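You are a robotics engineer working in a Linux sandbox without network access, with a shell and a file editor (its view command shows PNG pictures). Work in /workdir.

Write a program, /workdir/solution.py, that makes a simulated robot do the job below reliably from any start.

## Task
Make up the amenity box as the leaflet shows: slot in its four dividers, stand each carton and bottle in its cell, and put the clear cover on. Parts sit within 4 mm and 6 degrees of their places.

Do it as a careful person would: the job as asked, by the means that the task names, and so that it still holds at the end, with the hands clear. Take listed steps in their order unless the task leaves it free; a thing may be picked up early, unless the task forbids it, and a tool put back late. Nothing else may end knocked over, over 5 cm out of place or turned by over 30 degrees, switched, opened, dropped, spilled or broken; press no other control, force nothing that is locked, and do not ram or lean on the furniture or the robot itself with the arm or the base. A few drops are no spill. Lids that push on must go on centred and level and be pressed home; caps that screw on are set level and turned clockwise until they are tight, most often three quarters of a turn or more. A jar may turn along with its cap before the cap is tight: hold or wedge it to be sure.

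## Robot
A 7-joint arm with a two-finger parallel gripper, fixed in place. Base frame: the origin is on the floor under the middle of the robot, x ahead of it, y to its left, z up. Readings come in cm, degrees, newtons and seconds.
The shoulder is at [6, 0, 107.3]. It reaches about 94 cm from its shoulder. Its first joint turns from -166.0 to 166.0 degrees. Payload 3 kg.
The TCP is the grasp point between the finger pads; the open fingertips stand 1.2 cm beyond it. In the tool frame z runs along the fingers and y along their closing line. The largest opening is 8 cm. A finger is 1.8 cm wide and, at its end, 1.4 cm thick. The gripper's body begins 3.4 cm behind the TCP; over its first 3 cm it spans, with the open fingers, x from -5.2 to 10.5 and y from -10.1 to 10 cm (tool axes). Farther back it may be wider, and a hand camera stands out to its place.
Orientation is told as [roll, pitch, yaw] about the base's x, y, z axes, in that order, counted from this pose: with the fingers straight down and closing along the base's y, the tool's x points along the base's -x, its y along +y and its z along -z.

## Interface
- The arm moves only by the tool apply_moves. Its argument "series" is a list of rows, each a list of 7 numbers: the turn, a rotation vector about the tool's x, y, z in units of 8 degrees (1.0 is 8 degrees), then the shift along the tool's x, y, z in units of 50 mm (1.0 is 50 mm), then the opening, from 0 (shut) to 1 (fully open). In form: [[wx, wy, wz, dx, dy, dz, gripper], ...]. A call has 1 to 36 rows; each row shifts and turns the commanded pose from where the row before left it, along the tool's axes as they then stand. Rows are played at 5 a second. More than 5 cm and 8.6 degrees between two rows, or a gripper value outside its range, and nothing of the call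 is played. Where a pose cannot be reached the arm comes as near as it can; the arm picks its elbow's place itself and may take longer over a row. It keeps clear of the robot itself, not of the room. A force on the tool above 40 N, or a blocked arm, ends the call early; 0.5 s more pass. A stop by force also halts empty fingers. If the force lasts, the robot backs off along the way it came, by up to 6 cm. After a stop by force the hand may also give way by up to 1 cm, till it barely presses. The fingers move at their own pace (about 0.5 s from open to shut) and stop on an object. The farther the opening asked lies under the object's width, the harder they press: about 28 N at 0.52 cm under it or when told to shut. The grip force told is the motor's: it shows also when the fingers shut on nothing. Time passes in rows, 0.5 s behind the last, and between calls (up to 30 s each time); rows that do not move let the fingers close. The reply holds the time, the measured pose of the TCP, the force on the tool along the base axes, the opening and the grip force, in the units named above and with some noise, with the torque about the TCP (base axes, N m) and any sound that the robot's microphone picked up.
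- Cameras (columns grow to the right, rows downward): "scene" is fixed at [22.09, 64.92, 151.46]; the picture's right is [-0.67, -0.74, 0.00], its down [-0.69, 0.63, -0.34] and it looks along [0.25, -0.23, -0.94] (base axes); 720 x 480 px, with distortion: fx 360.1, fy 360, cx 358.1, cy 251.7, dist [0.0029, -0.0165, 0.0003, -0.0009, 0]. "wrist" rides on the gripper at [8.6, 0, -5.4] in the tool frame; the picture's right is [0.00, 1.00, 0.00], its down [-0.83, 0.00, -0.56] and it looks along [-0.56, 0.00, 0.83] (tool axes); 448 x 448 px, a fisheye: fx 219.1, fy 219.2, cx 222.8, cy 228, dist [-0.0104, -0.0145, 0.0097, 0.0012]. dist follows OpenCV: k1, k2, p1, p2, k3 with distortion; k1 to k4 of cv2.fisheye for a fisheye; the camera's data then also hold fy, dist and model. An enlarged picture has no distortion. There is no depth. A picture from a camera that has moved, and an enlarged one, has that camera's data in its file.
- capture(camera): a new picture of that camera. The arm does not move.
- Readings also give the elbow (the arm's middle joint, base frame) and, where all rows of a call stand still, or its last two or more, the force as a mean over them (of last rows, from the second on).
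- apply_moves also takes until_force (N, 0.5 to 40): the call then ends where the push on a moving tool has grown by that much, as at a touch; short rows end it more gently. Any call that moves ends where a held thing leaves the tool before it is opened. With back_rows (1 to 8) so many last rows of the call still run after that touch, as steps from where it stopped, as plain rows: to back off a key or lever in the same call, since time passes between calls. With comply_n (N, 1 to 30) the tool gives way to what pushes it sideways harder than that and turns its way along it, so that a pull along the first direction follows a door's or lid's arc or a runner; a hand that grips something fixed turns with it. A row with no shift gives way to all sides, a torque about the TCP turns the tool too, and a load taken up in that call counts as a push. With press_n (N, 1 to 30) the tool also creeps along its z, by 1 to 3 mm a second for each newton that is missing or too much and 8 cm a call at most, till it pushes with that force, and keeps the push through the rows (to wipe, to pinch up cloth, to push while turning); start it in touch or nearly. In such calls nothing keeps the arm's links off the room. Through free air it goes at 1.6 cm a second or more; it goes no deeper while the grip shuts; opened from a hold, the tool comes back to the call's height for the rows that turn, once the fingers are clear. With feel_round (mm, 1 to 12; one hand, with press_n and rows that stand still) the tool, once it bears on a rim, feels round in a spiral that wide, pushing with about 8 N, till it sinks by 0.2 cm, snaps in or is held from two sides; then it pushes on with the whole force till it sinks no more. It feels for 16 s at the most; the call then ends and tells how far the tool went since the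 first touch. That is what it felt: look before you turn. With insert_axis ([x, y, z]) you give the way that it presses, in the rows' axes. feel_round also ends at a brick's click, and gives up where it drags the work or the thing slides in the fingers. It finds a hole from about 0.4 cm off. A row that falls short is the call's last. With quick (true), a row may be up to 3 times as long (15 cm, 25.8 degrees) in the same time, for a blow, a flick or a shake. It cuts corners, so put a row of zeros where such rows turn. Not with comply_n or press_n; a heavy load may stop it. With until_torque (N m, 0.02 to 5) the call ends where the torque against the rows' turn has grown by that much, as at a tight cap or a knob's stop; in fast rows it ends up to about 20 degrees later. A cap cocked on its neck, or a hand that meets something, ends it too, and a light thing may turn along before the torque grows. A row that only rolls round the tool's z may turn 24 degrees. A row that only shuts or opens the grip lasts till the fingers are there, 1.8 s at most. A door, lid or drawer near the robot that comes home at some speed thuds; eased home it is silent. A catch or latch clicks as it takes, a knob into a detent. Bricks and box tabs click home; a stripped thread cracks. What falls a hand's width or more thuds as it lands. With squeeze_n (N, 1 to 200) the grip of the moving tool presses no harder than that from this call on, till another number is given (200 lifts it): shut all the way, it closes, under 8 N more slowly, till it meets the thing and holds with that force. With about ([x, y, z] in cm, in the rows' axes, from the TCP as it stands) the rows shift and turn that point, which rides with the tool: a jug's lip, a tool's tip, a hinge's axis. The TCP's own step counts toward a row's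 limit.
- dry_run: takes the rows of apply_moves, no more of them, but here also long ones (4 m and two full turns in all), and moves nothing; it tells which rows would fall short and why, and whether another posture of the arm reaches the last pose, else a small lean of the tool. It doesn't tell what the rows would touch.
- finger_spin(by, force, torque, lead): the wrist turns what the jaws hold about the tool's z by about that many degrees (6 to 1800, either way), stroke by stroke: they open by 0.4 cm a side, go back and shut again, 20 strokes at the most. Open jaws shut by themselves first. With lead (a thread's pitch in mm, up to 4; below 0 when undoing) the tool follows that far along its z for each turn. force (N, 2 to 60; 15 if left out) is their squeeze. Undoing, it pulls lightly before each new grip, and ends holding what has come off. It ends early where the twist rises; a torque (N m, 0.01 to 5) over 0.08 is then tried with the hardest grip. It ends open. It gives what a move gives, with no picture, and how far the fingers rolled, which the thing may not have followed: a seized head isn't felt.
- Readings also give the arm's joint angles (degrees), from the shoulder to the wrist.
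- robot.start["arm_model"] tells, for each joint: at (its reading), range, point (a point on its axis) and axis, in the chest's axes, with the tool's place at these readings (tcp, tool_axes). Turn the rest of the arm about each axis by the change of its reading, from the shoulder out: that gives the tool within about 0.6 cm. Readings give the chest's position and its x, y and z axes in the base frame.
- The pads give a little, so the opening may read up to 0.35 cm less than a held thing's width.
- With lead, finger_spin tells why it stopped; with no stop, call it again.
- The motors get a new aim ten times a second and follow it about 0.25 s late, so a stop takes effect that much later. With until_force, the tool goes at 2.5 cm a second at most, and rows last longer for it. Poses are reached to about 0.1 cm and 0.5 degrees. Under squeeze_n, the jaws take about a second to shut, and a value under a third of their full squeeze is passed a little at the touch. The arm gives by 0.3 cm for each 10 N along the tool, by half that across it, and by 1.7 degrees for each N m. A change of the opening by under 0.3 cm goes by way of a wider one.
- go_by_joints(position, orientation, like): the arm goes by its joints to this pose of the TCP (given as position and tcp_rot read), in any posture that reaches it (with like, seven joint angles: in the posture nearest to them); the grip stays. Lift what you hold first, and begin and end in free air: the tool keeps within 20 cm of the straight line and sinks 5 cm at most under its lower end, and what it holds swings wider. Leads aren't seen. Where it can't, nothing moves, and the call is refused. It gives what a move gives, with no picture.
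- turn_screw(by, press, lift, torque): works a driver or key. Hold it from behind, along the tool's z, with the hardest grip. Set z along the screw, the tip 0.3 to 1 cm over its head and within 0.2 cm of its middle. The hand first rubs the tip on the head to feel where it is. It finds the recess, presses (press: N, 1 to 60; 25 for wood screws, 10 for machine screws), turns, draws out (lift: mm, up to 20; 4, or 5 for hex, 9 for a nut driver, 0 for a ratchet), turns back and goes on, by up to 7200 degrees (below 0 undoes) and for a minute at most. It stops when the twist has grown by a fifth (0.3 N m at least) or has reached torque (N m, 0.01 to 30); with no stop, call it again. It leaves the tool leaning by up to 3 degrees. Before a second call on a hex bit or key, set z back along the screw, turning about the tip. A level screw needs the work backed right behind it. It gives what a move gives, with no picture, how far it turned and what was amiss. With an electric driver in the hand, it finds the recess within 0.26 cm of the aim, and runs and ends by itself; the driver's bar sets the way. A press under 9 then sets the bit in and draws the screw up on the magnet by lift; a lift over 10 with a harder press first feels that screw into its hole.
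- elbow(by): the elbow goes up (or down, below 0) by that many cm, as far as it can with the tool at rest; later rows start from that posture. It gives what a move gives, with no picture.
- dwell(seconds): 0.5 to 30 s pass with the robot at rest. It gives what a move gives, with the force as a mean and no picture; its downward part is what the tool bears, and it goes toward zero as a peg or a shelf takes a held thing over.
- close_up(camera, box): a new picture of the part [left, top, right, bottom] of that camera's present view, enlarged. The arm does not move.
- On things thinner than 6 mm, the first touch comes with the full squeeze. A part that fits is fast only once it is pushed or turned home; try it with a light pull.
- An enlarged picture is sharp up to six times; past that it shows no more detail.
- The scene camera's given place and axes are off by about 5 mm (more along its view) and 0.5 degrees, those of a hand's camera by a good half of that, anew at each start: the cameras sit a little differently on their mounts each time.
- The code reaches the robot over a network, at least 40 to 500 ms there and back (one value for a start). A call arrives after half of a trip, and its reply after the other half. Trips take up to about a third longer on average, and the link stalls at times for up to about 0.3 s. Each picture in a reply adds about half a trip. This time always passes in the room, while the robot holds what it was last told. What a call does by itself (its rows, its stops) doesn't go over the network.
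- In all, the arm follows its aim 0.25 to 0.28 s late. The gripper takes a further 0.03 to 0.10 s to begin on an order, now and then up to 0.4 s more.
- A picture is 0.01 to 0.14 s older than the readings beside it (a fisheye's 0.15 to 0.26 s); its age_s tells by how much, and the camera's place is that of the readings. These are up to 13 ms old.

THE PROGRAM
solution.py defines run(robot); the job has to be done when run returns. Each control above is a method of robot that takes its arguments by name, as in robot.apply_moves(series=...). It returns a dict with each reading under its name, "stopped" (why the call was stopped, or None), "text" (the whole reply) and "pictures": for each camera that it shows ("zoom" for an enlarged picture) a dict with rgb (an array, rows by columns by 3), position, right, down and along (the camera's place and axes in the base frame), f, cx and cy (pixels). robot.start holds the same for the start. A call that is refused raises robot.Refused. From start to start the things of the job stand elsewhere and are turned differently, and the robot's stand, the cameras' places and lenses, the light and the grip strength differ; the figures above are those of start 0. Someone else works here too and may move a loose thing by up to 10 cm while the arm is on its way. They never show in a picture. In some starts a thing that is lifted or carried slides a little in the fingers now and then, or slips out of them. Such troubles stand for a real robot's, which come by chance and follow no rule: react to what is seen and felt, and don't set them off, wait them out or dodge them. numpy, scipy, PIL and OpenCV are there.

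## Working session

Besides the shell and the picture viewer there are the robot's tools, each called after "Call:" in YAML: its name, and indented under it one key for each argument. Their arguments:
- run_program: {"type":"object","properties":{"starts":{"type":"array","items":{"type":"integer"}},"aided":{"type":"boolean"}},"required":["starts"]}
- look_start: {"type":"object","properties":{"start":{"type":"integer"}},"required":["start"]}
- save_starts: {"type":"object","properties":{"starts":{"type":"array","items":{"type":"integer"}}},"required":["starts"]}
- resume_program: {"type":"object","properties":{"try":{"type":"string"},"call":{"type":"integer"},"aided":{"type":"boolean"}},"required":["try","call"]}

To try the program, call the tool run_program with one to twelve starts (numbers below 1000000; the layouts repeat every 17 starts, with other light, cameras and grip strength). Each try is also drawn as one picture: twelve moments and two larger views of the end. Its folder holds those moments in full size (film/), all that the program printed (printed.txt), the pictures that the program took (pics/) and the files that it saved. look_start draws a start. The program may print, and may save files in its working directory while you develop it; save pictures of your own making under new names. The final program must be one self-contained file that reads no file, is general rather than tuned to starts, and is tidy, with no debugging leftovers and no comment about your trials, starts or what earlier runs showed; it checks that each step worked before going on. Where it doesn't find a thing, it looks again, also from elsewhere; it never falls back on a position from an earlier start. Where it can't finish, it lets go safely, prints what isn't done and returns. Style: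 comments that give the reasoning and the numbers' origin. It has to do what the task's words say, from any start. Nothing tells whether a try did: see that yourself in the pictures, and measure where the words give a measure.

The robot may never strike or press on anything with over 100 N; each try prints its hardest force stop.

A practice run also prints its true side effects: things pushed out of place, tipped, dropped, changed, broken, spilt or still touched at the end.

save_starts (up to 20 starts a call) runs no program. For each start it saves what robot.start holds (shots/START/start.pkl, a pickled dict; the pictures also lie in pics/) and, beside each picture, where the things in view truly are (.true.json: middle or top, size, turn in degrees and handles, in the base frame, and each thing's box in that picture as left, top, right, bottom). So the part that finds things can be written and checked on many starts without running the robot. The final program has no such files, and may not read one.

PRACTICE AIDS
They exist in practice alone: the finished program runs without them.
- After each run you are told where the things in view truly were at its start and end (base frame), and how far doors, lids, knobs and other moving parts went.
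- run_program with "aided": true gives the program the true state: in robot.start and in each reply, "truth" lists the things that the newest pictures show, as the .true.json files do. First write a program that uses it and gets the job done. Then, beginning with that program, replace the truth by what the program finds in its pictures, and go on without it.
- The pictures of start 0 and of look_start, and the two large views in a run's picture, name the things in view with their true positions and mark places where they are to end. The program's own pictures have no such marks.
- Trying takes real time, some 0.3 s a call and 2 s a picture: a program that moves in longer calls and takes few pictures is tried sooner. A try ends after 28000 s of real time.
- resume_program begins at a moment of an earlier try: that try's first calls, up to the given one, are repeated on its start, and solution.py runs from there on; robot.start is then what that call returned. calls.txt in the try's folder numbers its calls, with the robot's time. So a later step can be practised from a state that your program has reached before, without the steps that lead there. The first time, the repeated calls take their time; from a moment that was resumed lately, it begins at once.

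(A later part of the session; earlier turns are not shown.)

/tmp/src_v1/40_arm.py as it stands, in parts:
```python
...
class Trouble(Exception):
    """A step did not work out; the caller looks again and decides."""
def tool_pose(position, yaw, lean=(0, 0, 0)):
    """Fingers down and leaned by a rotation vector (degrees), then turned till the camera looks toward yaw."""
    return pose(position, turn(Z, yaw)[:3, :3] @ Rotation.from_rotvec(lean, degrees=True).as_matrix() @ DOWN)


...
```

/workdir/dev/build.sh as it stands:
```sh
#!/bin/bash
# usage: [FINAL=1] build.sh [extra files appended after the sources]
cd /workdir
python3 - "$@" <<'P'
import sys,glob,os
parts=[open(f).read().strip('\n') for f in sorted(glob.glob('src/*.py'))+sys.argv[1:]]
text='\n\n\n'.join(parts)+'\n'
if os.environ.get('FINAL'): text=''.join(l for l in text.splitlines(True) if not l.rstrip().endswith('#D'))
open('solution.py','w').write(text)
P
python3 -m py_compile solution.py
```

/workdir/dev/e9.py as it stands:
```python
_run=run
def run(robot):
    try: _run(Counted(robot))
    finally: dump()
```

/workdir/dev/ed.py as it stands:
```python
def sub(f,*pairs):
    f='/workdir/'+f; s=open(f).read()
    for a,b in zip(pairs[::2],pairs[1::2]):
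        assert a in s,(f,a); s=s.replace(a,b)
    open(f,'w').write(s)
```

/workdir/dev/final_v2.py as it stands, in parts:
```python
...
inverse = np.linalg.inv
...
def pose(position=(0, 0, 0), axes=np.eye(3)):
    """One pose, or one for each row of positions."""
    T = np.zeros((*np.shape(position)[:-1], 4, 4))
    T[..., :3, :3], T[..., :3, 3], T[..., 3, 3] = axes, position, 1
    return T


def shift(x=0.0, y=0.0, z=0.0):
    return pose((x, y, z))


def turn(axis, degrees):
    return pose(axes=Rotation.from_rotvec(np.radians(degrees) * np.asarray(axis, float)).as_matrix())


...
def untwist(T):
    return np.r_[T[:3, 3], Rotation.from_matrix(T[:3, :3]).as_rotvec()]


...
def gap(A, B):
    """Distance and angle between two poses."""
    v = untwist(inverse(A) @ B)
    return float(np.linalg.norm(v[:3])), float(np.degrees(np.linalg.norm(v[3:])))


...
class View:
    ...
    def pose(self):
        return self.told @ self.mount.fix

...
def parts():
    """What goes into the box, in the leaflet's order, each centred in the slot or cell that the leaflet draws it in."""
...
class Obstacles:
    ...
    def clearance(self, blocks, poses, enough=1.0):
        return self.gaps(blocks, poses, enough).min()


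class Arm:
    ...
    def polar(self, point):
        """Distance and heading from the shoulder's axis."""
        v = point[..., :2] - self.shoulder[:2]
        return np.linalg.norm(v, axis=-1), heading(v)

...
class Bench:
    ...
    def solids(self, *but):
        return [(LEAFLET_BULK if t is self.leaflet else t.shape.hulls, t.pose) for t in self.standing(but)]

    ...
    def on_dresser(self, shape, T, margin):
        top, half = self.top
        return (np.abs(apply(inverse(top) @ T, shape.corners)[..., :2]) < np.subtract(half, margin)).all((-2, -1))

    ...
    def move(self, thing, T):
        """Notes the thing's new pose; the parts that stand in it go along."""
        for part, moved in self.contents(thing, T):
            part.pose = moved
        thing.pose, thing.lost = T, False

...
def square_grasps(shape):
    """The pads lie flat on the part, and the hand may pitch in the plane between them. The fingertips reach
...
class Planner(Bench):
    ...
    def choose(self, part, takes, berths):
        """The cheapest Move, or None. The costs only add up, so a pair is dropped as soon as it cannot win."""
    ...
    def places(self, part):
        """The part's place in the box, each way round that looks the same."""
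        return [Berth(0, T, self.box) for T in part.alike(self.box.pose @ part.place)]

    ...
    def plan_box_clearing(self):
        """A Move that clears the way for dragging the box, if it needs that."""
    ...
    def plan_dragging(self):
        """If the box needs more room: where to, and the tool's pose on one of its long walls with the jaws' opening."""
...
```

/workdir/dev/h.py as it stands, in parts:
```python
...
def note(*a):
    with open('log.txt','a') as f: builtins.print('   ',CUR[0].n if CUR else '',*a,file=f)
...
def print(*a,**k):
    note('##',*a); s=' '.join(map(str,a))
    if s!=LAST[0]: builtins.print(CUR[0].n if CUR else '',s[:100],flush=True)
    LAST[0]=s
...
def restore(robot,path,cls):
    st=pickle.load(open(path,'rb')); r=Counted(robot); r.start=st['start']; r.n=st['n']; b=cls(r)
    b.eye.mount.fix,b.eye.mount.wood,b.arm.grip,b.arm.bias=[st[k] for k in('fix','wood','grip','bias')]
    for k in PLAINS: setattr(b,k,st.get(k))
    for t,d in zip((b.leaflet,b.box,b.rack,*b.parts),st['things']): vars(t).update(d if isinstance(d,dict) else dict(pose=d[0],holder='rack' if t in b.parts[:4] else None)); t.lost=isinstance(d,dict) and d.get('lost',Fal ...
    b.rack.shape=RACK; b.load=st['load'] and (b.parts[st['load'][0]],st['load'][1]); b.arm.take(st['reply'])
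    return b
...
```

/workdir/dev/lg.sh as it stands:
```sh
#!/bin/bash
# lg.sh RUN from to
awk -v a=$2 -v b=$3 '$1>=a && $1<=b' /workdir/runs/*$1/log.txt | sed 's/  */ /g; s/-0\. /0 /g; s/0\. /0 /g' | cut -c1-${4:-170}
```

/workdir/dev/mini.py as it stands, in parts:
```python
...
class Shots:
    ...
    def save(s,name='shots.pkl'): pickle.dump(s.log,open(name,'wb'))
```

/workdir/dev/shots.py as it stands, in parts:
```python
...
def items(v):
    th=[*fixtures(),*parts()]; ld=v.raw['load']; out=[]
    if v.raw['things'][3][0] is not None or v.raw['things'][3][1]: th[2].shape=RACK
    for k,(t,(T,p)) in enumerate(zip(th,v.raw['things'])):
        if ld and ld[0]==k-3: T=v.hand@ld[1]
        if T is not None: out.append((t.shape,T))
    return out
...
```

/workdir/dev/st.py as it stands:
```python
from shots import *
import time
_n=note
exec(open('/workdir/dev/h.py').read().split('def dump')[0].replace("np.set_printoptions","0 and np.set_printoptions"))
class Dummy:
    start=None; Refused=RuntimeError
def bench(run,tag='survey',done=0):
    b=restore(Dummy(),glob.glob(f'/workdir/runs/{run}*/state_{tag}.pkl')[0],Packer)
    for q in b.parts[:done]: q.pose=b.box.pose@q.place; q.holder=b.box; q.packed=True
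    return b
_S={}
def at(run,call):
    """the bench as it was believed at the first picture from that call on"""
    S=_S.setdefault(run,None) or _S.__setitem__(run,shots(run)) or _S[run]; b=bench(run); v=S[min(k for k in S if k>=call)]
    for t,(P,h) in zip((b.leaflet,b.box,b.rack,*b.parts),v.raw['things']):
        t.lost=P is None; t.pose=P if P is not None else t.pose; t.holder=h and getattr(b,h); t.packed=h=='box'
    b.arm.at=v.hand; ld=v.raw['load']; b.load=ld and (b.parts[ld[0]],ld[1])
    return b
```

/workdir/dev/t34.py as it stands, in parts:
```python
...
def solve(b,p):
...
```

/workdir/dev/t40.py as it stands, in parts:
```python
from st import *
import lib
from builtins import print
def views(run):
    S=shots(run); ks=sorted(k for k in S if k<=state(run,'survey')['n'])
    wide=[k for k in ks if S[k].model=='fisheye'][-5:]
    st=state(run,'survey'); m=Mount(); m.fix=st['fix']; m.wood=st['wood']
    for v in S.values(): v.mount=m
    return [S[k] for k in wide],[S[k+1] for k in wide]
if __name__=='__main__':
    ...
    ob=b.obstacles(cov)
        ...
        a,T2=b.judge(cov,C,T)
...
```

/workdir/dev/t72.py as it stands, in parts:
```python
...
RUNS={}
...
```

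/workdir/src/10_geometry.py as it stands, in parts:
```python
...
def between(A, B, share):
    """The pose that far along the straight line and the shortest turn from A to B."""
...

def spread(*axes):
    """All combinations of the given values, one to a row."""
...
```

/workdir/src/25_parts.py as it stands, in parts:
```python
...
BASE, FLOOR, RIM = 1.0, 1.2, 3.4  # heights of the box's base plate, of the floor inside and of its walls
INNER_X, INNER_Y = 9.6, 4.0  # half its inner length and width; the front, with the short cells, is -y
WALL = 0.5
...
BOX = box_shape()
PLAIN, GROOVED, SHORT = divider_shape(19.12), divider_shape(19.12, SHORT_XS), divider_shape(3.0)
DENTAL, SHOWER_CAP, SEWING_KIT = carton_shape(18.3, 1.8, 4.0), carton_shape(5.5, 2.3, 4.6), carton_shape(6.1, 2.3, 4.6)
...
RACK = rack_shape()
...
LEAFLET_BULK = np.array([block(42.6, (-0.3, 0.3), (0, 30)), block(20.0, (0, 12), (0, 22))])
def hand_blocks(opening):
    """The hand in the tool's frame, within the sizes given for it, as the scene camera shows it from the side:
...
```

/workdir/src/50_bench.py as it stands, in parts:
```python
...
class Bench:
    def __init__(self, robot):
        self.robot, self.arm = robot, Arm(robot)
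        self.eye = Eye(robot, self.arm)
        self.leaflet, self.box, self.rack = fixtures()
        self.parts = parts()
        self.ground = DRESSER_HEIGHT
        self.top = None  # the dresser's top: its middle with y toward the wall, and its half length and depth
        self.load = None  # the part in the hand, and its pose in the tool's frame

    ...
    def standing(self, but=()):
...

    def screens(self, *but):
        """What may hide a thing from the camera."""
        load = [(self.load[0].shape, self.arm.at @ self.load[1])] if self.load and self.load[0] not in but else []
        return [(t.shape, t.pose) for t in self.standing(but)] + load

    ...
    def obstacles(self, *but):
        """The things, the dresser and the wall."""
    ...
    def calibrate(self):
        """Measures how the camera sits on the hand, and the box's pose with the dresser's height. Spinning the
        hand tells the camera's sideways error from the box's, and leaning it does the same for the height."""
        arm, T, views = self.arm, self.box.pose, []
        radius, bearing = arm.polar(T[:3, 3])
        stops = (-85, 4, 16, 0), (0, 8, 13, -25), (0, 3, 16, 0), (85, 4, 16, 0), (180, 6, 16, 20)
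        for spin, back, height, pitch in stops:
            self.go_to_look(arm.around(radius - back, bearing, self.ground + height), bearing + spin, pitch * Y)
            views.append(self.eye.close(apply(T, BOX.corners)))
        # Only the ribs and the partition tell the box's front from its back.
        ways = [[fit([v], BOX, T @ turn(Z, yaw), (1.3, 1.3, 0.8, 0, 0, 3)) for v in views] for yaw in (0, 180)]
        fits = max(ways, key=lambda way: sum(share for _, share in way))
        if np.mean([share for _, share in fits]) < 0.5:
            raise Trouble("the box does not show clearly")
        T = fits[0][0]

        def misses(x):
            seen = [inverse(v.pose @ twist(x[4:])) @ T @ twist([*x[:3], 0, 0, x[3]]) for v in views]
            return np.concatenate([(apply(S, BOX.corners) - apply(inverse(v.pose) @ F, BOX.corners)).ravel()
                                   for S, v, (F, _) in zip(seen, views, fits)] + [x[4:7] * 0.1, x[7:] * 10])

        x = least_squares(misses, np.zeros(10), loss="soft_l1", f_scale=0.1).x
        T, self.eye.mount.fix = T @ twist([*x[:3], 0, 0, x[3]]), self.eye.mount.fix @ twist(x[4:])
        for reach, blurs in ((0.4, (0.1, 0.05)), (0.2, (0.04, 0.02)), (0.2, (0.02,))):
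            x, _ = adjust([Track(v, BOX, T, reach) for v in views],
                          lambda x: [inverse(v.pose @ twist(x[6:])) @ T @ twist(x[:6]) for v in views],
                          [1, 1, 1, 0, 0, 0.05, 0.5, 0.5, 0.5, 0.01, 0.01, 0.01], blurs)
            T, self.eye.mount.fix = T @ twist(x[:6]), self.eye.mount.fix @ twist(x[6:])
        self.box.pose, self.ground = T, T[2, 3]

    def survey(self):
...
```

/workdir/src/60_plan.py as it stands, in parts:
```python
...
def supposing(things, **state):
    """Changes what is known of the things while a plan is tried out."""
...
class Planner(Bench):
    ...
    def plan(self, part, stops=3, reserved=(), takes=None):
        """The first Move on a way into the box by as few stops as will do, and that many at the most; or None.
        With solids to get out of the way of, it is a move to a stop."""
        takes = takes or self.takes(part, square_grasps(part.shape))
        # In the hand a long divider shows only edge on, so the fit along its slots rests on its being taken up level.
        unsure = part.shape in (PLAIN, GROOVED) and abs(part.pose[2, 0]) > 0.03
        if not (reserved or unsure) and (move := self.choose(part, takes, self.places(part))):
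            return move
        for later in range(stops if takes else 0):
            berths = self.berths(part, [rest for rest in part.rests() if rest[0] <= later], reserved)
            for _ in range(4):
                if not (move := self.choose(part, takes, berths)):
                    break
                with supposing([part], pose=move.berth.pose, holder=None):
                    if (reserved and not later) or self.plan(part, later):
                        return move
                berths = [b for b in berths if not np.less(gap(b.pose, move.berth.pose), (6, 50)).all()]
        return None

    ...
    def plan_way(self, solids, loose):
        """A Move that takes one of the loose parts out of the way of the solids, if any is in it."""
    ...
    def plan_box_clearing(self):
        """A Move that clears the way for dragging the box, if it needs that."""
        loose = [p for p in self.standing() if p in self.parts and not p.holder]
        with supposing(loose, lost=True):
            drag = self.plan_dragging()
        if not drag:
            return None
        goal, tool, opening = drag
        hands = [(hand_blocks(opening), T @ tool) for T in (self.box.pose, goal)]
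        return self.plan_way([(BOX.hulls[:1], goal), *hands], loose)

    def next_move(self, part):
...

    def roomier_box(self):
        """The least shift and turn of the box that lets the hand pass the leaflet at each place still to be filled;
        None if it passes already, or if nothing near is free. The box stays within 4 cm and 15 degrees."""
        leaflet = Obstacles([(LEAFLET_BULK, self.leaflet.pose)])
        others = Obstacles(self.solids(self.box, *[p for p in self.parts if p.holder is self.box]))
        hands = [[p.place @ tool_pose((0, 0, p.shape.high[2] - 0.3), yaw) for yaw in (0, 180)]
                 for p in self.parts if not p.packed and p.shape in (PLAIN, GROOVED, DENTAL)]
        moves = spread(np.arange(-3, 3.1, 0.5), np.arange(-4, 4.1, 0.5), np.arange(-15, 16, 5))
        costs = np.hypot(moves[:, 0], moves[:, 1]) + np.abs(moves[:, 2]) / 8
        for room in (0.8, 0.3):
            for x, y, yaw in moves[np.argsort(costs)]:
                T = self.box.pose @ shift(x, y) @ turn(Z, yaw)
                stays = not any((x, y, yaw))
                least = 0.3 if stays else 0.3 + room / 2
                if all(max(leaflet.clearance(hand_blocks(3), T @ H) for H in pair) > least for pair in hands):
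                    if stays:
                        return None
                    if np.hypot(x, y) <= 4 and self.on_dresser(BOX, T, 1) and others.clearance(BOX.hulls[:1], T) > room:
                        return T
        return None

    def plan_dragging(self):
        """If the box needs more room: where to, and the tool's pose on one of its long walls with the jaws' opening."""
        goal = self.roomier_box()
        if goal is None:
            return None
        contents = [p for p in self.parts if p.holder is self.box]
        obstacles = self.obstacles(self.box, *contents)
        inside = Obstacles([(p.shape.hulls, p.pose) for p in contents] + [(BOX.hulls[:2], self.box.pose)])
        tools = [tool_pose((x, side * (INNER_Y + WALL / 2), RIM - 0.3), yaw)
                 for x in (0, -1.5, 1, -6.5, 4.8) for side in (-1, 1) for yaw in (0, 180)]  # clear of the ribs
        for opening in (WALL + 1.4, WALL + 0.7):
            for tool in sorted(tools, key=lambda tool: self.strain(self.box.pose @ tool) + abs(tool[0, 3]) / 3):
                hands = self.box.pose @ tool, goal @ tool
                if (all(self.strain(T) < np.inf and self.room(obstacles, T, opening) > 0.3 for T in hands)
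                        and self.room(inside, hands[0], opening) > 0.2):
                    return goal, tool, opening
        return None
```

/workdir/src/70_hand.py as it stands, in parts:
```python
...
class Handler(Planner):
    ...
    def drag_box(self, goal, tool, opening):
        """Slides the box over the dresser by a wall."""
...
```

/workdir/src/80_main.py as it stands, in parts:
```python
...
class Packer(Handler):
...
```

```bash
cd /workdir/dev
sed -n '/def desc/,/def full/p' t43.py; cat > t85.py <<'EOF'
# after the box has been moved: can every remaining part be put in (by any square grasp), after the planned clearing and drag?
from t72 import *
def boxmoved(seed):
    r=np.random.default_rng(seed)
    for _ in range(400):
        run=list(RUNS.values())[r.integers(len(RUNS))]; b=bench(run); b.home=b.box.pose
        if any(q.pose is None for q in b.parts): continue
        j=0 if r.random()<0.7 else r.integers(11)
        if j and (pl:=b.plan_dragging()): b.move(b.box,pl[0])
        for q in b.parts[:j]: q.pose=b.box.pose@q.place; q.holder=b.box; q.packed=True
        t=b.box; ob=Obstacles(b.solids(t,*b.parts[:j]))
        for _ in range(20):
            a=r.uniform(0,360); T=shift(*(r.uniform(3,10)*turn(Z,a)[:2,0]))@t.pose@turn(Z,r.uniform(-15,15)*r.integers(2))
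            if b.on_dresser(t.shape,T,0) and ob.clearance(t.shape.hulls,T)>0.3: b.move(t,T); return run,b,j
if __name__=='__main__':
    i,n=map(int,sys.argv[1].split('/')); a,z=map(int,sys.argv[2].split('-')); tot=collections.Counter()
    for seed in range(a+i,z,n):
        run,b,j=boxmoved(seed); left=b.box.pose; t=time.time(); log=[]
        for _ in range(5):
            if pl:=b.plan_dragging(): b.move(b.box,pl[0]); log.append('drag')
            elif m:=b.plan_box_clearing(): m.part.pose=m.berth.pose; m.part.holder=m.berth.holder; log.append(m.part.name[:5])
            else: break
        bad=[q.name[:7] for q in b.parts[j:] if not b.choose(q,[(0,g,0) for g in square_grasps(q.shape)],b.places(q))]
        d=gap(left,b.box.pose),gap(b.home,b.box.pose); tot['bad' if bad else 'ok']+=1; tot['far']+=d[0][0]>4.9
        if bad or d[0][0]>4.01: P(seed,int(run[9:])%17,j,untwist(inverse(b.home)@left)[[0,1,5]].round(1),f'r{b.arm.polar(left[:3,3])[0]:.0f}',log,np.round(d,1).ravel(),bad,f'{time.time()-t:.0f}s',flush=True)
    P(dict(tot))
EOF
export OMP_NUM_THREADS=1; timeout 500 python3 t85.py 0/2 0-120 > /tmp/a0 & timeout 500 python3 t85.py 1/2 0-120 > /tmp/a1; wait; cat /tmp/a0 /tmp/a1
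```

```text
def desc(b,m):
    A=m.part.pose@m.grasp.tool; B=m.berth.pose@m.grasp.tool
    f=lambda T:(f'{lean_of(T)[1]:.0f}'+(f'/{lean_of(T)[0]:.0f}' if abs(lean_of(T)[0])>1 else '')).replace('-0','0')
    sl=b.slide_for(b.obstacles(m.part),B,m.grasp.span,MAX_SLIDE)
    s=f"{m.part.name[:2]}{' SLIDE'*int(not m.grasp.span)}{' ROUGH'*int(m.grasp.span>m.grasp.width)}{' W'*int(m.grasp.width>3)} x{m.grasp.tool[0,3]:.0f} {f(A)}>{f(B)} o{m.opening-m.grasp.span:.1f} d{sl:.1f}"+('' if m.berth.holder is b.box else f" PARK {m.berth.holder.name if m.berth.holder else '%.0f'%gap(m.part.pose,m.berth.pose)[0]}{'xy '[np.abs(m.berth.pose[2,:3]).argmax()]}")
    return s.replace(' x0','').replace(' x-0','').replace(' 0>0','').replace(' o1.8','').replace(' d0.0','')
def solve(b,p,out):
    for _ in range(7):
        if pl:=b.plan_dragging():
            out.append(f'DRAG {(untwist(inverse(b.box.pose)@pl[0])*[1,1,1,1,1,57.3])[[0,1,5]].round(1).tolist()}'); b.move(b.box,pl[0])
        if p.holder is b.box: break
        try: m=b.next_move(p)
        except Trouble: out.append(p.name[:2]+' NONE'); break
        out.append(desc(b,m)); q=m.part; q.pose=m.berth.pose; q.holder=m.berth.holder
        if m.grasp.span>m.grasp.width and not m.berth.holder:
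            r=max([r for _,r in q.rests() if np.ptp(apply(r,q.shape.corners)[:,1])>1],key=lambda r:r[2,:3]@q.pose[2,:3]); c=apply(q.pose,q.shape.core); A=q.pose[:3,:3]@r[:3,:3].T
            q.pose=shift(*c[:2],b.ground)@turn(Z,heading(A[:,0]))@r
        if p.holder is b.box: break
    p.pose,p.holder,p.packed,p.lost=b.box.pose@p.place,b.box,True,False
def full(run):
18 2 4 [0.1 1.7 0.1] r77 [] [0.  0.  1.7 5. ] ['blue de', 'green d'] 4s
32 0 0 [-0.7  3.4  0. ] r74 [] [0.  0.  3.5 0. ] ['plain l', 'grooved', 'blue de', 'green d'] 8s
60 9 0 [-2.3  3.8  0.1] r79 [] [0.  0.  4.4 5.1] ['plain l', 'grooved', 'blue de', 'green d'] 5s
{'ok': 57, 'far': 0, 'bad': 3}
29 9 0 [1.1 3.4 0.1] r78 [] [0.  0.  3.6 5.3] ['plain l', 'grooved', 'blue de', 'green d'] 7s
61 15 4 [2.2 6.4 0. ] r68 [] [0.  0.  6.7 0. ] ['blue de'] 3s
81 4 0 [-2.5  5.3 -0. ] r79 [] [0.  0.  5.8 0. ] ['plain l', 'grooved', 'blue de', 'green d'] 4s
{'ok': 57, 'far': 0, 'bad': 3}
```

```bash
cd /workdir/dev && cat > /tmp/ed2.py <<'EOF'
from ed import sub
s=open('/workdir/src/60_plan.py').read()
old=s[s.index('    def roomier_box(self):'):s.index('    def plan_dragging(self):')]
new='''    def roomier_box(self):
        """The least shift and turn of the box that lets the hand pass the leaflet at each place still to be filled;
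        None if it passes already, or if nothing near is free. The box stays within 4 cm and 15 degrees of where it
        is. If someone has pushed it too near the leaflet for that, it goes back as near to where it first stood."""
        leaflet, here = Obstacles([(LEAFLET_BULK, self.leaflet.pose)]), self.box.pose
        others = Obstacles(self.solids(self.box, *[p for p in self.parts if p.holder is self.box]))
        hands = [[p.place @ tool_pose((0, 0, p.shape.high[2] - 0.3), yaw) for yaw in (0, 180)]
                 for p in self.parts if not p.packed and p.shape in (PLAIN, GROOVED, DENTAL)]

        def passes(T, room):
            return all(max(leaflet.clearance(hand_blocks(3), T @ H) for H in pair) > room for pair in hands)

        def free(T, room):
            gaps = others.gaps(BOX.hulls[:1], [between(here, T, share) for share in (0.3, 0.65, 1)])
            return self.on_dresser(BOX, T, 1) and gaps.min() > 0 and gaps[-1] > room

        if passes(here, 0.3):
            return None
        steps = spread(np.arange(-3, 3.1, 0.5), np.arange(-4, 4.1, 0.5), np.arange(-15, 16, 5))
        moves = [shift(x, y) @ turn(Z, yaw) for x, y, yaw in steps if np.hypot(x, y) <= 4]
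        for origin, room in itertools.product((here, self.home), (0.8, 0.3)):
            for T in sorted(origin @ moves, key=lambda T: np.dot(gap(here, T), (1, 1 / 8))):
                if passes(T, 0.3 + room / 2) and free(T, room):
                    return T
        return None

'''
sub('src/60_plan.py', old, new,
'''        loose = [p for p in self.standing() if p in self.parts and not p.holder]
        with supposing(loose, lost=True):
            drag = self.plan_dragging()
''','''        with supposing(self.loose(), lost=True):
            drag = self.plan_dragging()
''',
'''        return self.plan_way([(BOX.hulls[:1], goal), *hands], loose)
''','''        return self.plan_way([(BOX.hulls[:1], goal), *hands], self.loose())
''',
'''            return move
        for planner in (self.plan, self.plan_fishing, self.plan_sliding):
''','''            return move
        with supposing(self.loose(), lost=True):
            way_in = self.choose(part, [(0, grasp, 0) for grasp in square_grasps(part.shape)], self.places(part))
        if not way_in:  # no regrasp would help
            self.box.lost = True
            raise Trouble(f"the hand cannot get to the place of the {part.name}")
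        for planner in (self.plan, self.plan_fishing, self.plan_sliding):
''')
sub('src/50_bench.py',
'''        self.load = None  # the part in the hand''','''        self.home = None  # where the box first stood
        self.load = None  # the part in the hand''',
'''        self.box.pose, self.ground = T, T[2, 3]
''','''        self.box.pose, self.home, self.ground = T, T, T[2, 3]
''',
'''    def screens(self, *but):
''','''    def loose(self):
        return [p for p in self.standing() if p in self.parts and not p.holder]

    def screens(self, *but):
''')
sub('dev/h.py', "    b.rack.shape=RACK;", "    b.home=b.box.pose; b.rack.shape=RACK;")
EOF
PYTHONPATH=. python3 /tmp/ed2.py; awk 'length>120 && !/#D$/ {print FILENAME": "FNR}' ../src/*.py
cat > t86.py <<'EOF'
from t72 import *
for L,run in sorted(RUNS.items()):
    if L%2!=int(sys.argv[1]): continue
    b=bench(run); out=[]; t=time.time()
    for q in b.parts: solve(b,q,out)
    P(L,len(out),[o for o in out if 'DRAG' in o or 'NONE' in o or 'PARK' in o],f'{time.time()-t:.0f}s',flush=True)
EOF
export OMP_NUM_THREADS=1; timeout 280 python3 t85.py 0/2 0-120 > /tmp/a0 & timeout 280 python3 t85.py 1/2 0-120 > /tmp/a1; wait; cat /tmp/a0 /tmp/a1
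timeout 280 python3 t86.py 0 > /tmp/a0 & timeout 280 python3 t86.py 1 > /tmp/a1; wait; cat /tmp/a0 /tmp/a1 | sort -n
```

```text
18 2 4 [0.1 1.7 0.1] r77 [] [0.  0.  1.7 5. ] ['blue de', 'green d'] 4s
32 0 0 [-0.7  3.4  0. ] r74 ['drag'] [5.4 0.  2.1 0. ] [] 3s
60 9 0 [-2.3  3.8  0.1] r79 ['drag'] [5.9 0.1 2.5 5. ] [] 3s
{'ok': 59, 'far': 2, 'bad': 1}
29 9 0 [1.1 3.4 0.1] r78 ['drag'] [4.9 0.3 2.1 5. ] [] 3s
61 15 4 [2.2 6.4 0. ] r68 [] [0.  0.  6.7 0. ] ['blue de'] 3s
81 4 0 [-2.5  5.3 -0. ] r79 ['drag'] [5.8 0.  2.5 0. ] [] 3s
{'ok': 59, 'far': 2, 'bad': 1}
0 12 ['DRAG [0.0, -2.0, 0.0]'] 6s
1 13 ['se PARK 7 ', 'bl ROUGH x7 6/-29>6/-29 PARK 28 '] 12s
2 12 ['DRAG [0.0, -2.5, 5.0]'] 6s
3 11 [] 5s
4 11 [] 5s
5 12 ['DRAG [0.0, -2.5, -0.0]'] 5s
6 12 ['gr ROUGH x1 11/-13>11/-13 PARK 31 '] 7s
7 11 [] 5s
8 13 ['DRAG [-0.0, -1.0, -0.0]', 'se W -20>-20 PARK 9 '] 6s
9 12 ['DRAG [-0.0, -2.0, 0.0]'] 4s
10 11 [] 5s
11 11 [] 5s
12 12 ['gr ROUGH x8 15/-6>15/-6 PARK 29 '] 8s
13 12 ['DRAG [0.0, -0.5, 0.0]'] 6s
14 11 [] 5s
15 11 [] 5s
16 12 ['sh ROUGH x-2 -22/-9>-22/-9 PARK 12 '] 7s
```

```bash
cd /workdir/dev && cat > t87.py <<'EOF'
from t85 import *
for seed in map(int,sys.argv[1:]):
    run,b,j=boxmoved(seed)
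    g=b.roomier_box(); P(seed,'goal',g is not None and untwist(inverse(b.box.pose)@g).round(2))
    with supposing(b.loose(),lost=True):
        g=b.roomier_box(); P('  without loose',g is not None and untwist(inverse(b.box.pose)@g).round(2), bool(b.plan_dragging()))
    contents = [p for p in b.parts if p.holder is b.box]; ob=b.obstacles(b.box,*contents)
    inside = Obstacles([(p.shape.hulls, p.pose) for p in contents] + [(BOX.hulls[:2], b.box.pose)])
    for x in (0,-6.5,4.8):
      for side in (-1,1):
        tool=tool_pose((x, side * (INNER_Y + WALL / 2), RIM - 0.3), 0); H=b.box.pose@tool
        P('  ',x,side,[(round(b.room(ob,H,o),2),round(b.room(inside,H,o),2)) for o in (1.9,1.2)])
EOF
OMP_NUM_THREADS=1 python3 t87.py 18 61 | sed 's/np.float64//g'
```

```text
18 goal [-0.44 -4.17 -0.    0.    0.   -0.  ]
  without loose [-0.49 -4.67 -0.    0.    0.   -0.  ] False
   0 -1 [((1.0), (-0.22)), ((1.0), (0.13))]
   0 1 [((-5.19), (-0.5)), ((-5.19), (-0.5))]
   -6.5 -1 [((1.0), (-0.22)), ((1.0), (0.13))]
   -6.5 1 [((-4.75), (-0.5)), ((-4.75), (-0.5))]
   4.8 -1 [((1.0), (-0.22)), ((1.0), (0.13))]
   4.8 1 [((-5.51), (-0.5)), ((-5.51), (-0.5))]
61 goal [-0.  -3.5  0.   0.  -0.   0. ]
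  without loose [-0.  -3.5  0.   0.  -0.   0. ] False
   0 -1 [((1.0), (-0.22)), ((1.0), (0.13))]
   0 1 [((-4.05), (-0.5)), ((-4.05), (-0.5))]
   -6.5 -1 [((1.0), (-0.22)), ((1.0), (0.13))]
   -6.5 1 [((-3.7), (-0.5)), ((-3.7), (-0.5))]
   4.8 -1 [((1.0), (-0.22)), ((1.0), (0.13))]
   4.8 1 [((-4.3), (-0.5)), ((-4.3), (-0.5))]
```

```bash
cd /workdir/dev && PYTHONPATH=. python3 - <<'EOF'
from ed import sub
sub('src/60_plan.py',
'''                        and self.room(inside, hands[0], opening) > 0.2):
''','''                        and self.room(inside, hands[0], opening) > 0.1):  # all that the grooved divider leaves
''')
EOF
cat > e21.py <<'EOF'
_pack=Packer.pack
def _pk(self,part):
    if part is self.parts[4] and self.home[0,3]<56:
        note('INJECTED push of the box toward the leaflet')
        ob=Obstacles(self.solids(self.box,*self.parts[:4])); y=max(y for y in np.arange(0,7,.25) if ob.clearance(BOX.hulls[:1],self.box.pose@shift(0,y))>0.6)
        self.drag_box(self.box.pose@shift(0,y),tool_pose((0,-(INNER_Y+WALL/2),RIM-0.3),0),WALL+0.7); print('pushed',y)
    return _pack(self,part)
Packer.pack=_pk
_drag=Handler.drag_box
def _d(self,goal,tool,opening):
    print('drag',untwist(inverse(self.box.pose)@goal)[[0,1,5]],tool[:2,3],opening); _drag(self,goal,tool,opening); print('  off',np.round(gap(self.box.pose,goal),2))
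Handler.drag_box=_d
EOF
export OMP_NUM_THREADS=1; timeout 550 python3 t85.py 0/2 0-260 > /tmp/a0 & timeout 550 python3 t85.py 1/2 0-260 > /tmp/a1; wait; cat /tmp/a0 /tmp/a1; cd .. && dev/build.sh dev/h.py dev/e21.py dev/e9.py
```

```text
18 2 4 [0.1 1.7 0.1] r77 ['drag'] [4.2 0.  2.5 5. ] [] 3s
32 0 0 [-0.7  3.4  0. ] r74 ['drag'] [5.4 0.  2.1 0. ] [] 3s
60 9 0 [-2.3  3.8  0.1] r79 ['drag'] [5.9 0.1 2.5 5. ] [] 3s
144 13 0 [-0.6  4.2  0. ] r64 ['drag'] [4.7 0.  0.7 0. ] [] 3s
152 8 0 [-0.1  3.8 -0. ] r73 ['drag'] [4.8 0.  1.  0. ] [] 3s
186 4 0 [0.1 4.8 0. ] r78 ['drag'] [5.3 0.9 0.5 0. ] [] 3s
190 13 0 [5.8 4.8 0. ] r64 ['drag'] [7.5 2.7 0.7 0. ] [] 3s
192 0 0 [ 4.2  3.1 -0.1] r74 ['drag'] [5.7 2.9 3.9 0. ] [] 3s
228 8 0 [ 5.3  4.6 -0. ] r73 ['drag'] [6.1 0.  3.2 0. ] [] 3s
244 5 0 [-1.8  2.5  0.1] r69 ['drag'] [5.  0.1 3.2 5. ] [] 3s
250 4 0 [-1.2  4.9 -0.1] r79 ['drag'] [5.4 1.6 1.1 5. ] [] 3s
{'ok': 130, 'far': 8}
29 9 0 [1.1 3.4 0.1] r78 ['drag'] [4.9 0.3 2.1 5. ] [] 3s
81 4 0 [-2.5  5.3 -0. ] r79 ['drag'] [5.8 0.  2.5 0. ] [] 3s
149 13 0 [7.3 3.6 0. ] r63 ['drag'] [8.  0.  0.7 0. ] [] 3s
215 0 0 [-2.   2.6  0. ] r74 ['drag'] [4.6 0.  2.5 0. ] [] 3s
225 0 0 [-2.1  2.4  0. ] r73 ['drag'] [4.4 0.  2.5 0. ] [] 3s
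{'ok': 130, 'far': 3}
```

Call:
run_program:
  starts: [512,510,508]
  aided: true

```text
start 512: the program ran to its end; ended at 543 s after 355 calls; force stops 0; side effects: none; picture: runs/056_start512/film.png
truly, at the start (base frame, cm): amenity box middle [58.3, 54.7, 81.7], turned -46.0 degrees; plain long divider middle [40.4, 68.1, 82.2], turned 44.0 degrees; grooved long divider middle [43.0, 65.5, 82.2], turned 44.0 degrees; short divider middle [41.7, 59.6, 82.2], turned 44.0 degrees; short divider middle [48.9, 66.6, 82.2], turned 44.0 degrees; dental kit carton middle [53.1, 39.5, 82.0], turned 129.0 degrees; dental kit carton middle [60.7, 39.3, 82.0], turned -45.0 degrees; shower cap carton middle [74.9, 24.2, 82.3], turned 138.0 degrees; sewing kit carton middle [82.3, 17.4, 82.3], turned -148.0 degrees; lotion bottle middle [67.1, 26.7, 82.9], turned -114.0 degrees; lotion bottle middle [66.9, 40.7, 82.9], turned -114.0 degrees; clear cover middle [30.2, 75.4, 84.4], turned 46.0 degrees
truly, at the end (base frame, cm): amenity box middle [56.5, 53.1, 81.7], turned -41.0 degrees; plain long divider middle [57.6, 54.4, 82.8], turned 139.0 degrees; grooved long divider middle [55.9, 52.4, 82.8], turned -41.0 degrees; short divider middle [52.1, 53.6, 82.8], turned 48.0 degrees; short divider middle [57.1, 49.2, 82.8], turned 48.0 degrees; dental kit carton middle [58.5, 55.3, 83.2], turned 138.0 degrees; dental kit carton middle [56.7, 53.5, 83.2], turned -41.0 degrees; shower cap carton middle [49.9, 55.6, 83.5], turned 139.0 degrees; sewing kit carton middle [54.6, 51.4, 83.5], turned -43.0 degrees; lotion bottle middle [58.5, 48.0, 84.1], turned -80.0 degrees; lotion bottle middle [61.0, 45.9, 84.1], turned -95.0 degrees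; clear cover middle [56.5, 53.1, 85.6], turned -41.0 degrees; divider rack middle [42.8, 65.7, 80.8], turned -46.0 degrees; leaflet middle [67.0, 69.1, 94.3], turned -45.0 degrees
truly, parts that move: top amenity cupboard drawer slides from 0 (shut) to 308 (open) mm: 0 at the start, 0 to 0 on the way, 0 at the end; left amenity cupboard door turns from 0 (shut) to 108 (open) degrees: 0 at the start, 0 to 0 on the way, 0 at the end
29 drag [-0.  -2.5  0.1] [ 0.  -4.2] 1.9
39   off [0.1 0.1]
355 The box is made up.

start 510: the program ran to its end; ended at 572 s after 379 calls; force stops 0; side effects: none; picture: runs/056_start510/film.png
truly, at the start (base frame, cm): amenity box middle [53.2, 53.0, 81.7], turned -43.0 degrees; plain long divider middle [34.6, 66.4, 82.2], turned 46.0 degrees; grooved long divider middle [37.3, 63.9, 82.2], turned 46.0 degrees; short divider middle [36.2, 58.0, 82.2], turned 46.0 degrees; short divider middle [43.1, 65.1, 82.2], turned 46.0 degrees; dental kit carton middle [60.5, 35.9, 82.0], turned -144.0 degrees; dental kit carton middle [44.1, 46.0, 82.0], turned -36.0 degrees; shower cap carton middle [62.6, 24.4, 82.3], turned -132.0 degrees; sewing kit carton middle [76.3, 22.6, 82.3], turned -163.0 degrees; lotion bottle middle [79.7, 14.7, 82.9], turned -46.0 degrees; lotion bottle middle [70.8, 14.4, 82.9], turned -97.0 degrees; clear cover middle [29.8, 73.7, 84.4], turned 46.0 degrees; divider rack middle [37.1, 64.0, 80.8], turned -44.0 degrees; leaflet middle [66.7, 63.4, 94.3], turned -45.0 degrees
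truly, at the end (base frame, cm): amenity box middle [53.9, 49.7, 81.7], turned -43.0 degrees; plain long divider middle [55.0, 51.0, 82.8], turned 137.0 degrees; grooved long divider middle [53.3, 49.1, 82.8], turned -43.0 degrees; short divider middle [49.5, 50.3, 82.8], turned 47.0 degrees; short divider middle [54.4, 45.8, 82.8], turned 47.0 degrees; dental kit carton middle [55.9, 51.8, 83.2], turned -43.0 degrees; dental kit carton middle [54.2, 50.1, 83.2], turned -43.0 degrees; shower cap carton middle [47.3, 52.4, 83.5], turned -43.0 degrees; sewing kit carton middle [52.0, 48.0, 83.5], turned -43.0 degrees; lotion bottle middle [58.2, 42.2, 84.1], turned -14.0 degrees; lotion bottle middle [55.7, 44.5, 84.1], turned -48.0 degrees; clear cover middle [53.8, 49.8, 85.6], turned -43.0 degrees; divider rack middle [37.1, 64.2, 80.8], turned -45.0 degrees; leaflet middle [66.7, 63.4, 94.3], turned -45.0 degrees
truly, parts that move: top amenity cupboard drawer slides from 0 (shut) to 308 (open) mm: 0 at the start, 0 to 0 on the way, 0 at the end; left amenity cupboard door turns from 0 (shut) to 108 (open) degrees: 0 at the start, 0 to 0 on the way, 0 at the end
29 drag [ 0. -2. -0.] [-1.5 -4.2] 1.9
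31 Setback: the box is no longer where it was
41 drag [-0.  -3.5 -0. ] [-6.5 -4.2] 1.9
51   off [0.1 0.1]
171 drag [-0.  5. -0.] [ 0.  -4.2] 1.2
181   off [4.8 0.3]
181 pushed 5.0
379 The box is made up.

start 508: the program ran to its end; ended at 682 s after 374 calls; force stops 0; side effects: none; picture: runs/056_start508/film.png
truly, at the start (base frame, cm): amenity box middle [38.6, 52.4, 81.7], turned -41.0 degrees; plain long divider middle [24.7, 70.0, 82.2], turned 45.0 degrees; grooved long divider middle [27.3, 67.4, 82.2], turned 45.0 degrees; short divider middle [26.2, 61.5, 82.2], turned 45.0 degrees; short divider middle [33.2, 68.6, 82.2], turned 45.0 degrees; dental kit carton middle [52.7, 43.3, 82.0], turned 47.0 degrees; dental kit carton middle [65.5, 24.5, 82.0], turned -135.0 degrees; shower cap carton middle [68.0, 16.6, 82.3], turned -105.0 degrees; sewing kit carton middle [73.9, 36.6, 82.3], turned -78.0 degrees; lotion bottle middle [64.4, 46.2, 82.9], turned 111.0 degrees; lotion bottle middle [35.7, 41.4, 82.9], turned 163.0 degrees; clear cover middle [15.0, 74.8, 84.4], turned 42.0 degrees; divider rack middle [27.2, 67.5, 80.8], turned -45.0 degrees
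truly, at the end (base frame, cm): amenity box middle [40.8, 54.8, 81.7], turned -41.0 degrees; plain long divider middle [41.9, 56.1, 82.8], turned -41.0 degrees; grooved long divider middle [40.2, 54.2, 82.8], turned -41.0 degrees; short divider middle [36.4, 55.4, 82.8], turned 48.0 degrees; short divider middle [41.5, 50.9, 82.8], turned 48.0 degrees; dental kit carton middle [42.8, 57.1, 83.2], turned 139.0 degrees; dental kit carton middle [41.0, 55.2, 83.2], turned -41.0 degrees; shower cap carton middle [34.2, 57.4, 83.5], turned -42.0 degrees; sewing kit carton middle [39.0, 53.1, 83.5], turned -41.0 degrees; lotion bottle middle [45.3, 47.6, 84.1], turned 115.0 degrees; lotion bottle middle [42.7, 49.6, 84.1], turned 167.0 degrees; clear cover middle [40.7, 54.9, 85.6], turned -42.0 degrees; divider rack middle [27.3, 67.5, 80.8], turned -46.0 degrees; leaflet middle [52.4, 70.1, 94.3], turned -44.0 degrees
truly, parts that move: top amenity cupboard drawer slides from 0 (shut) to 308 (open) mm: 0 at the start, 0 to 0 on the way, 0 at the end; left amenity cupboard door turns from 0 (shut) to 108 (open) degrees: 0 at the start, 0 to 0 on the way, 0 at the end
148 drag [-0.   6.8  0. ] [ 0.  -4.2] 1.2
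158   off [0.1 0.6]
158 pushed 6.75
158 drag [ 0.  -3.5 -0. ] [ 0.  -4.2] 1.2
168   off [0.1 0.1]
374 The box is made up.
```

```bash
cd /workdir && dev/lg.sh 056_start510 171 182; echo; dev/lg.sh 056_start508 148 168; sed -n '172,181p' runs/056_start510/calls.txt; sed -n '149,158p' runs/056_start508/calls.txt; cd dev; cat > t88.py <<'EOF'
from t72 import *
b=at('056_start510',172); ob=Obstacles(b.solids(b.box,*b.parts[:4]))
for y in np.arange(0,5.1,1): P(y, round(ob.clearance(BOX.hulls[:1],b.box.pose@shift(0,y),3),2))
S=st._S['056_start510']; ks=[k for k in sorted(S) if 170<=k<=182]; P(ks)
from PIL import Image
W=Image.new('RGB',(450*len(ks[-3:]),450))
for i,k in enumerate(ks[-3:]):
    im=Image.fromarray(S[k].rgb); im.thumbnail((450,450)); W.paste(im,(450*i,0))
W.save('/tmp/push510.png')
EOF
OMP_NUM_THREADS=1 python3 t88.py
```

```text
 171 look_in 0.74 0.47 [-0.8 -0.8 0.1 -0.7 0 0.7] [0.5 1.2 0.1]
 171 == right short divider True 256.1
 171 INJECTED push of the box toward the leaflet
 171 ## drag [0 5. -0.] [ 0 -4.2] 1.2
 173 sight box 0.76 0.64 [0 0.2 0 0 0 -0.1]
 177 closed 0.48 of 0.50
 181 sight box 0.76 0.69 [ 0.3 -0.1 0 0 0 -0.1]
 181 ## off [4.8 0.3]
 181 ## pushed 5.0
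 181 MOVE blue dental kit [0 0 3.7] w1.8/3.6 [0 0.] [0 -0.] box [ 0 0 1.]

 148 look_in 0.72 0.48 [-1.4 -0.3 0.3 -0.8 0 0.2] [1.1 1.2 0.4]
 148 == right short divider True 257.9
 148 INJECTED push of the box toward the leaflet
 148 ## drag [0 6.8 0 ] [ 0 -4.2] 1.2
 150 sight box 0.72 0.44 [ 0.2 0.1 0 0 0 -0.1]
 154 closed 0.5 of 0.50
 158 sight box 0.73 0.52 [ 0.1 0.4 0 0 0 -0.3]
 158 ## off [0.1 0.6]
 158 ## pushed 6.75
 158 ## drag [ 0 -3.5 0 ] [ 0 -4.2] 1.2
 160 sight box 0.73 0.60 [-0.3 -0.2 0 0 0 0.2]
 164 closed 0.5 of 0.50
 168 sight box 0.72 0.62 [ 0 -1.1 0 0 0 0 ]
 168 ## off [0.1 0.1]
 168 MOVE blue dental kit [0 0 3.7] w1.8/3.6 [0 0.] [0 -0.] box [ 0 0 1.]
172 259.4 s apply_moves
173 259.5 s close_up
174 260.6 s apply_moves
175 262.8 s apply_moves
176 263.8 s apply_moves
177 264.8 s apply_moves
178 265.9 s apply_moves
179 266.9 s apply_moves
180 269.1 s apply_moves
181 269.1 s close_up
149 265.1 s apply_moves
150 265.4 s close_up
151 266.9 s apply_moves
152 269.4 s apply_moves
153 270.7 s apply_moves
154 272.0 s apply_moves
155 277.6 s apply_moves
156 278.9 s apply_moves
157 281.4 s apply_moves
158 281.7 s close_up
0.0 1.55
1.0 1.99
2.0 2.19
3.0 2.38
4.0 1.7
5.0 0.7
[170, 171, 173, 181]
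```

View /tmp/push510.png

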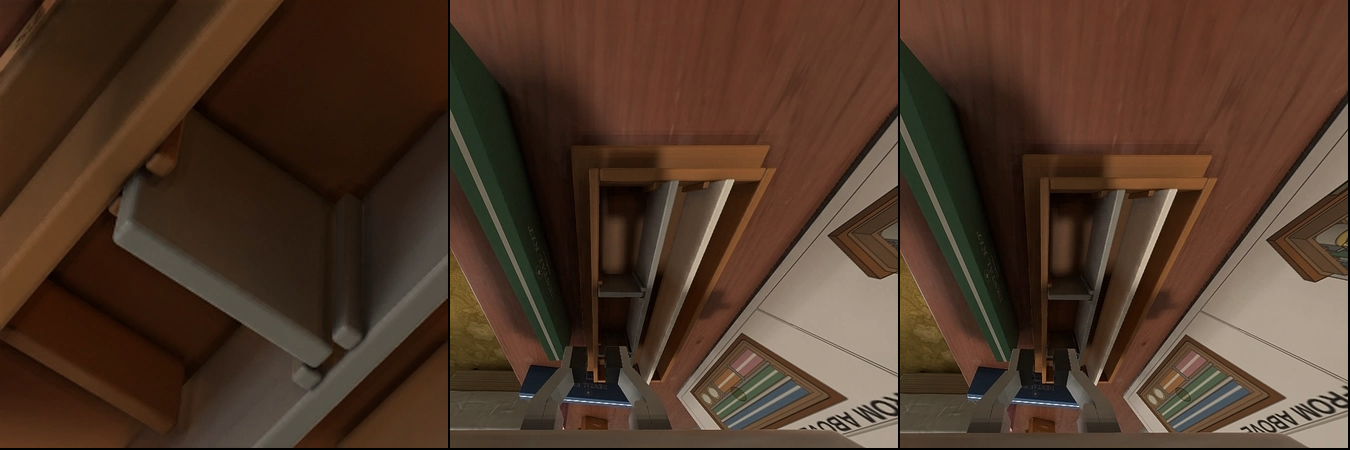

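```bash
cd /workdir/dev && cat > e22.py <<'EOF'
_pack=Packer.pack
def _pk(self,part):
    if part is self.parts[0]:
        goal=shift(3.0,0.3)@self.box.pose
        for _ in range(3):
            if gap(goal,self.box.pose)[0]>0.4: self.drag_box(goal,tool_pose((0,-(INNER_Y+WALL/2),RIM-0.3),0),WALL+1.4)
        print('pushed to',self.box.pose[:2,3])
    return _pack(self,part)
Packer.pack=_pk
_drag=Handler.drag_box
def _d(self,goal,tool,opening):
    print('drag',untwist(inverse(self.box.pose)@goal)[[0,1,5]],tool[:2,3],opening); _drag(self,goal,tool,opening); print('  off',np.round(gap(self.box.pose,goal),2))
Handler.drag_box=_d
EOF
cd .. && dev/build.sh dev/h.py dev/e22.py dev/e9.py
```

```text
(no output)
```

Call:
run_program:
  starts: [512]
  aided: true

```text
start 512: the program ran to its end; ended at 583 s after 374 calls; force stops 0; side effects: none; picture: runs/057_start512/film.png
truly, at the start (base frame, cm): amenity box middle [58.3, 54.7, 81.7], turned -46.0 degrees; plain long divider middle [40.4, 68.1, 82.2], turned 44.0 degrees; grooved long divider middle [43.0, 65.5, 82.2], turned 44.0 degrees; short divider middle [41.7, 59.6, 82.2], turned 44.0 degrees; short divider middle [48.9, 66.6, 82.2], turned 44.0 degrees; dental kit carton middle [53.1, 39.5, 82.0], turned 129.0 degrees; dental kit carton middle [60.7, 39.3, 82.0], turned -45.0 degrees; shower cap carton middle [74.9, 24.2, 82.3], turned 138.0 degrees; sewing kit carton middle [82.3, 17.4, 82.3], turned -148.0 degrees; lotion bottle middle [67.1, 26.7, 82.9], turned -114.0 degrees; lotion bottle middle [66.9, 40.7, 82.9], turned -114.0 degrees; clear cover middle [30.2, 75.4, 84.4], turned 46.0 degrees
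truly, at the end (base frame, cm): amenity box middle [57.0, 52.6, 81.7], turned -42.0 degrees; plain long divider middle [58.1, 53.9, 82.8], turned 138.0 degrees; grooved long divider middle [56.4, 52.0, 82.8], turned -42.0 degrees; short divider middle [52.6, 53.2, 82.8], turned 49.0 degrees; short divider middle [57.6, 48.7, 82.8], turned 49.0 degrees; dental kit carton middle [58.9, 54.9, 83.2], turned 138.0 degrees; dental kit carton middle [57.3, 53.0, 83.2], turned -41.0 degrees; shower cap carton middle [50.4, 55.2, 83.5], turned 139.0 degrees; sewing kit carton middle [55.0, 51.0, 83.5], turned -42.0 degrees; lotion bottle middle [58.9, 47.5, 84.1], turned -80.0 degrees; lotion bottle middle [61.4, 45.3, 84.1], turned -96.0 degrees; clear cover middle [56.9, 52.6, 85.6], turned -41.0 degrees; divider rack middle [42.7, 65.8, 80.8], turned -46.0 degrees; leaflet middle [67.0, 69.1, 94.3], turned -45.0 degrees
truly, parts that move: top amenity cupboard drawer slides from 0 (shut) to 308 (open) mm: 0 at the start, 0 to 0 on the way, 0 at the end; left amenity cupboard door turns from 0 (shut) to 108 (open) degrees: 0 at the start, 0 to 0 on the way, 0 at the end
29 drag [ 1.9  2.4 -0. ] [ 0.  -4.2] 1.9
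40   off [0.1 0.3]
40 pushed to [61.3 54.9]
40 drag [-1.4 -4.9  0.1] [ 0.  -4.2] 1.9
50   off [0.2 0.2]
374 The box is made up.
```

```bash
cd /workdir && FINAL=1 dev/build.sh && awk 'length>120 {print FNR": "length}' solution.py; grep -n -i -E "trial|start [0-9]|#D|debug|note\(|truth|open\(|pickle" solution.py; diff dev/final_v2.py solution.py | grep -c '^[<>]'; md5sum solution.py; cp solution.py dev/final_v3.py
```

```text
51
c021823200360dc0056a8f0550ed3a18  solution.py
```

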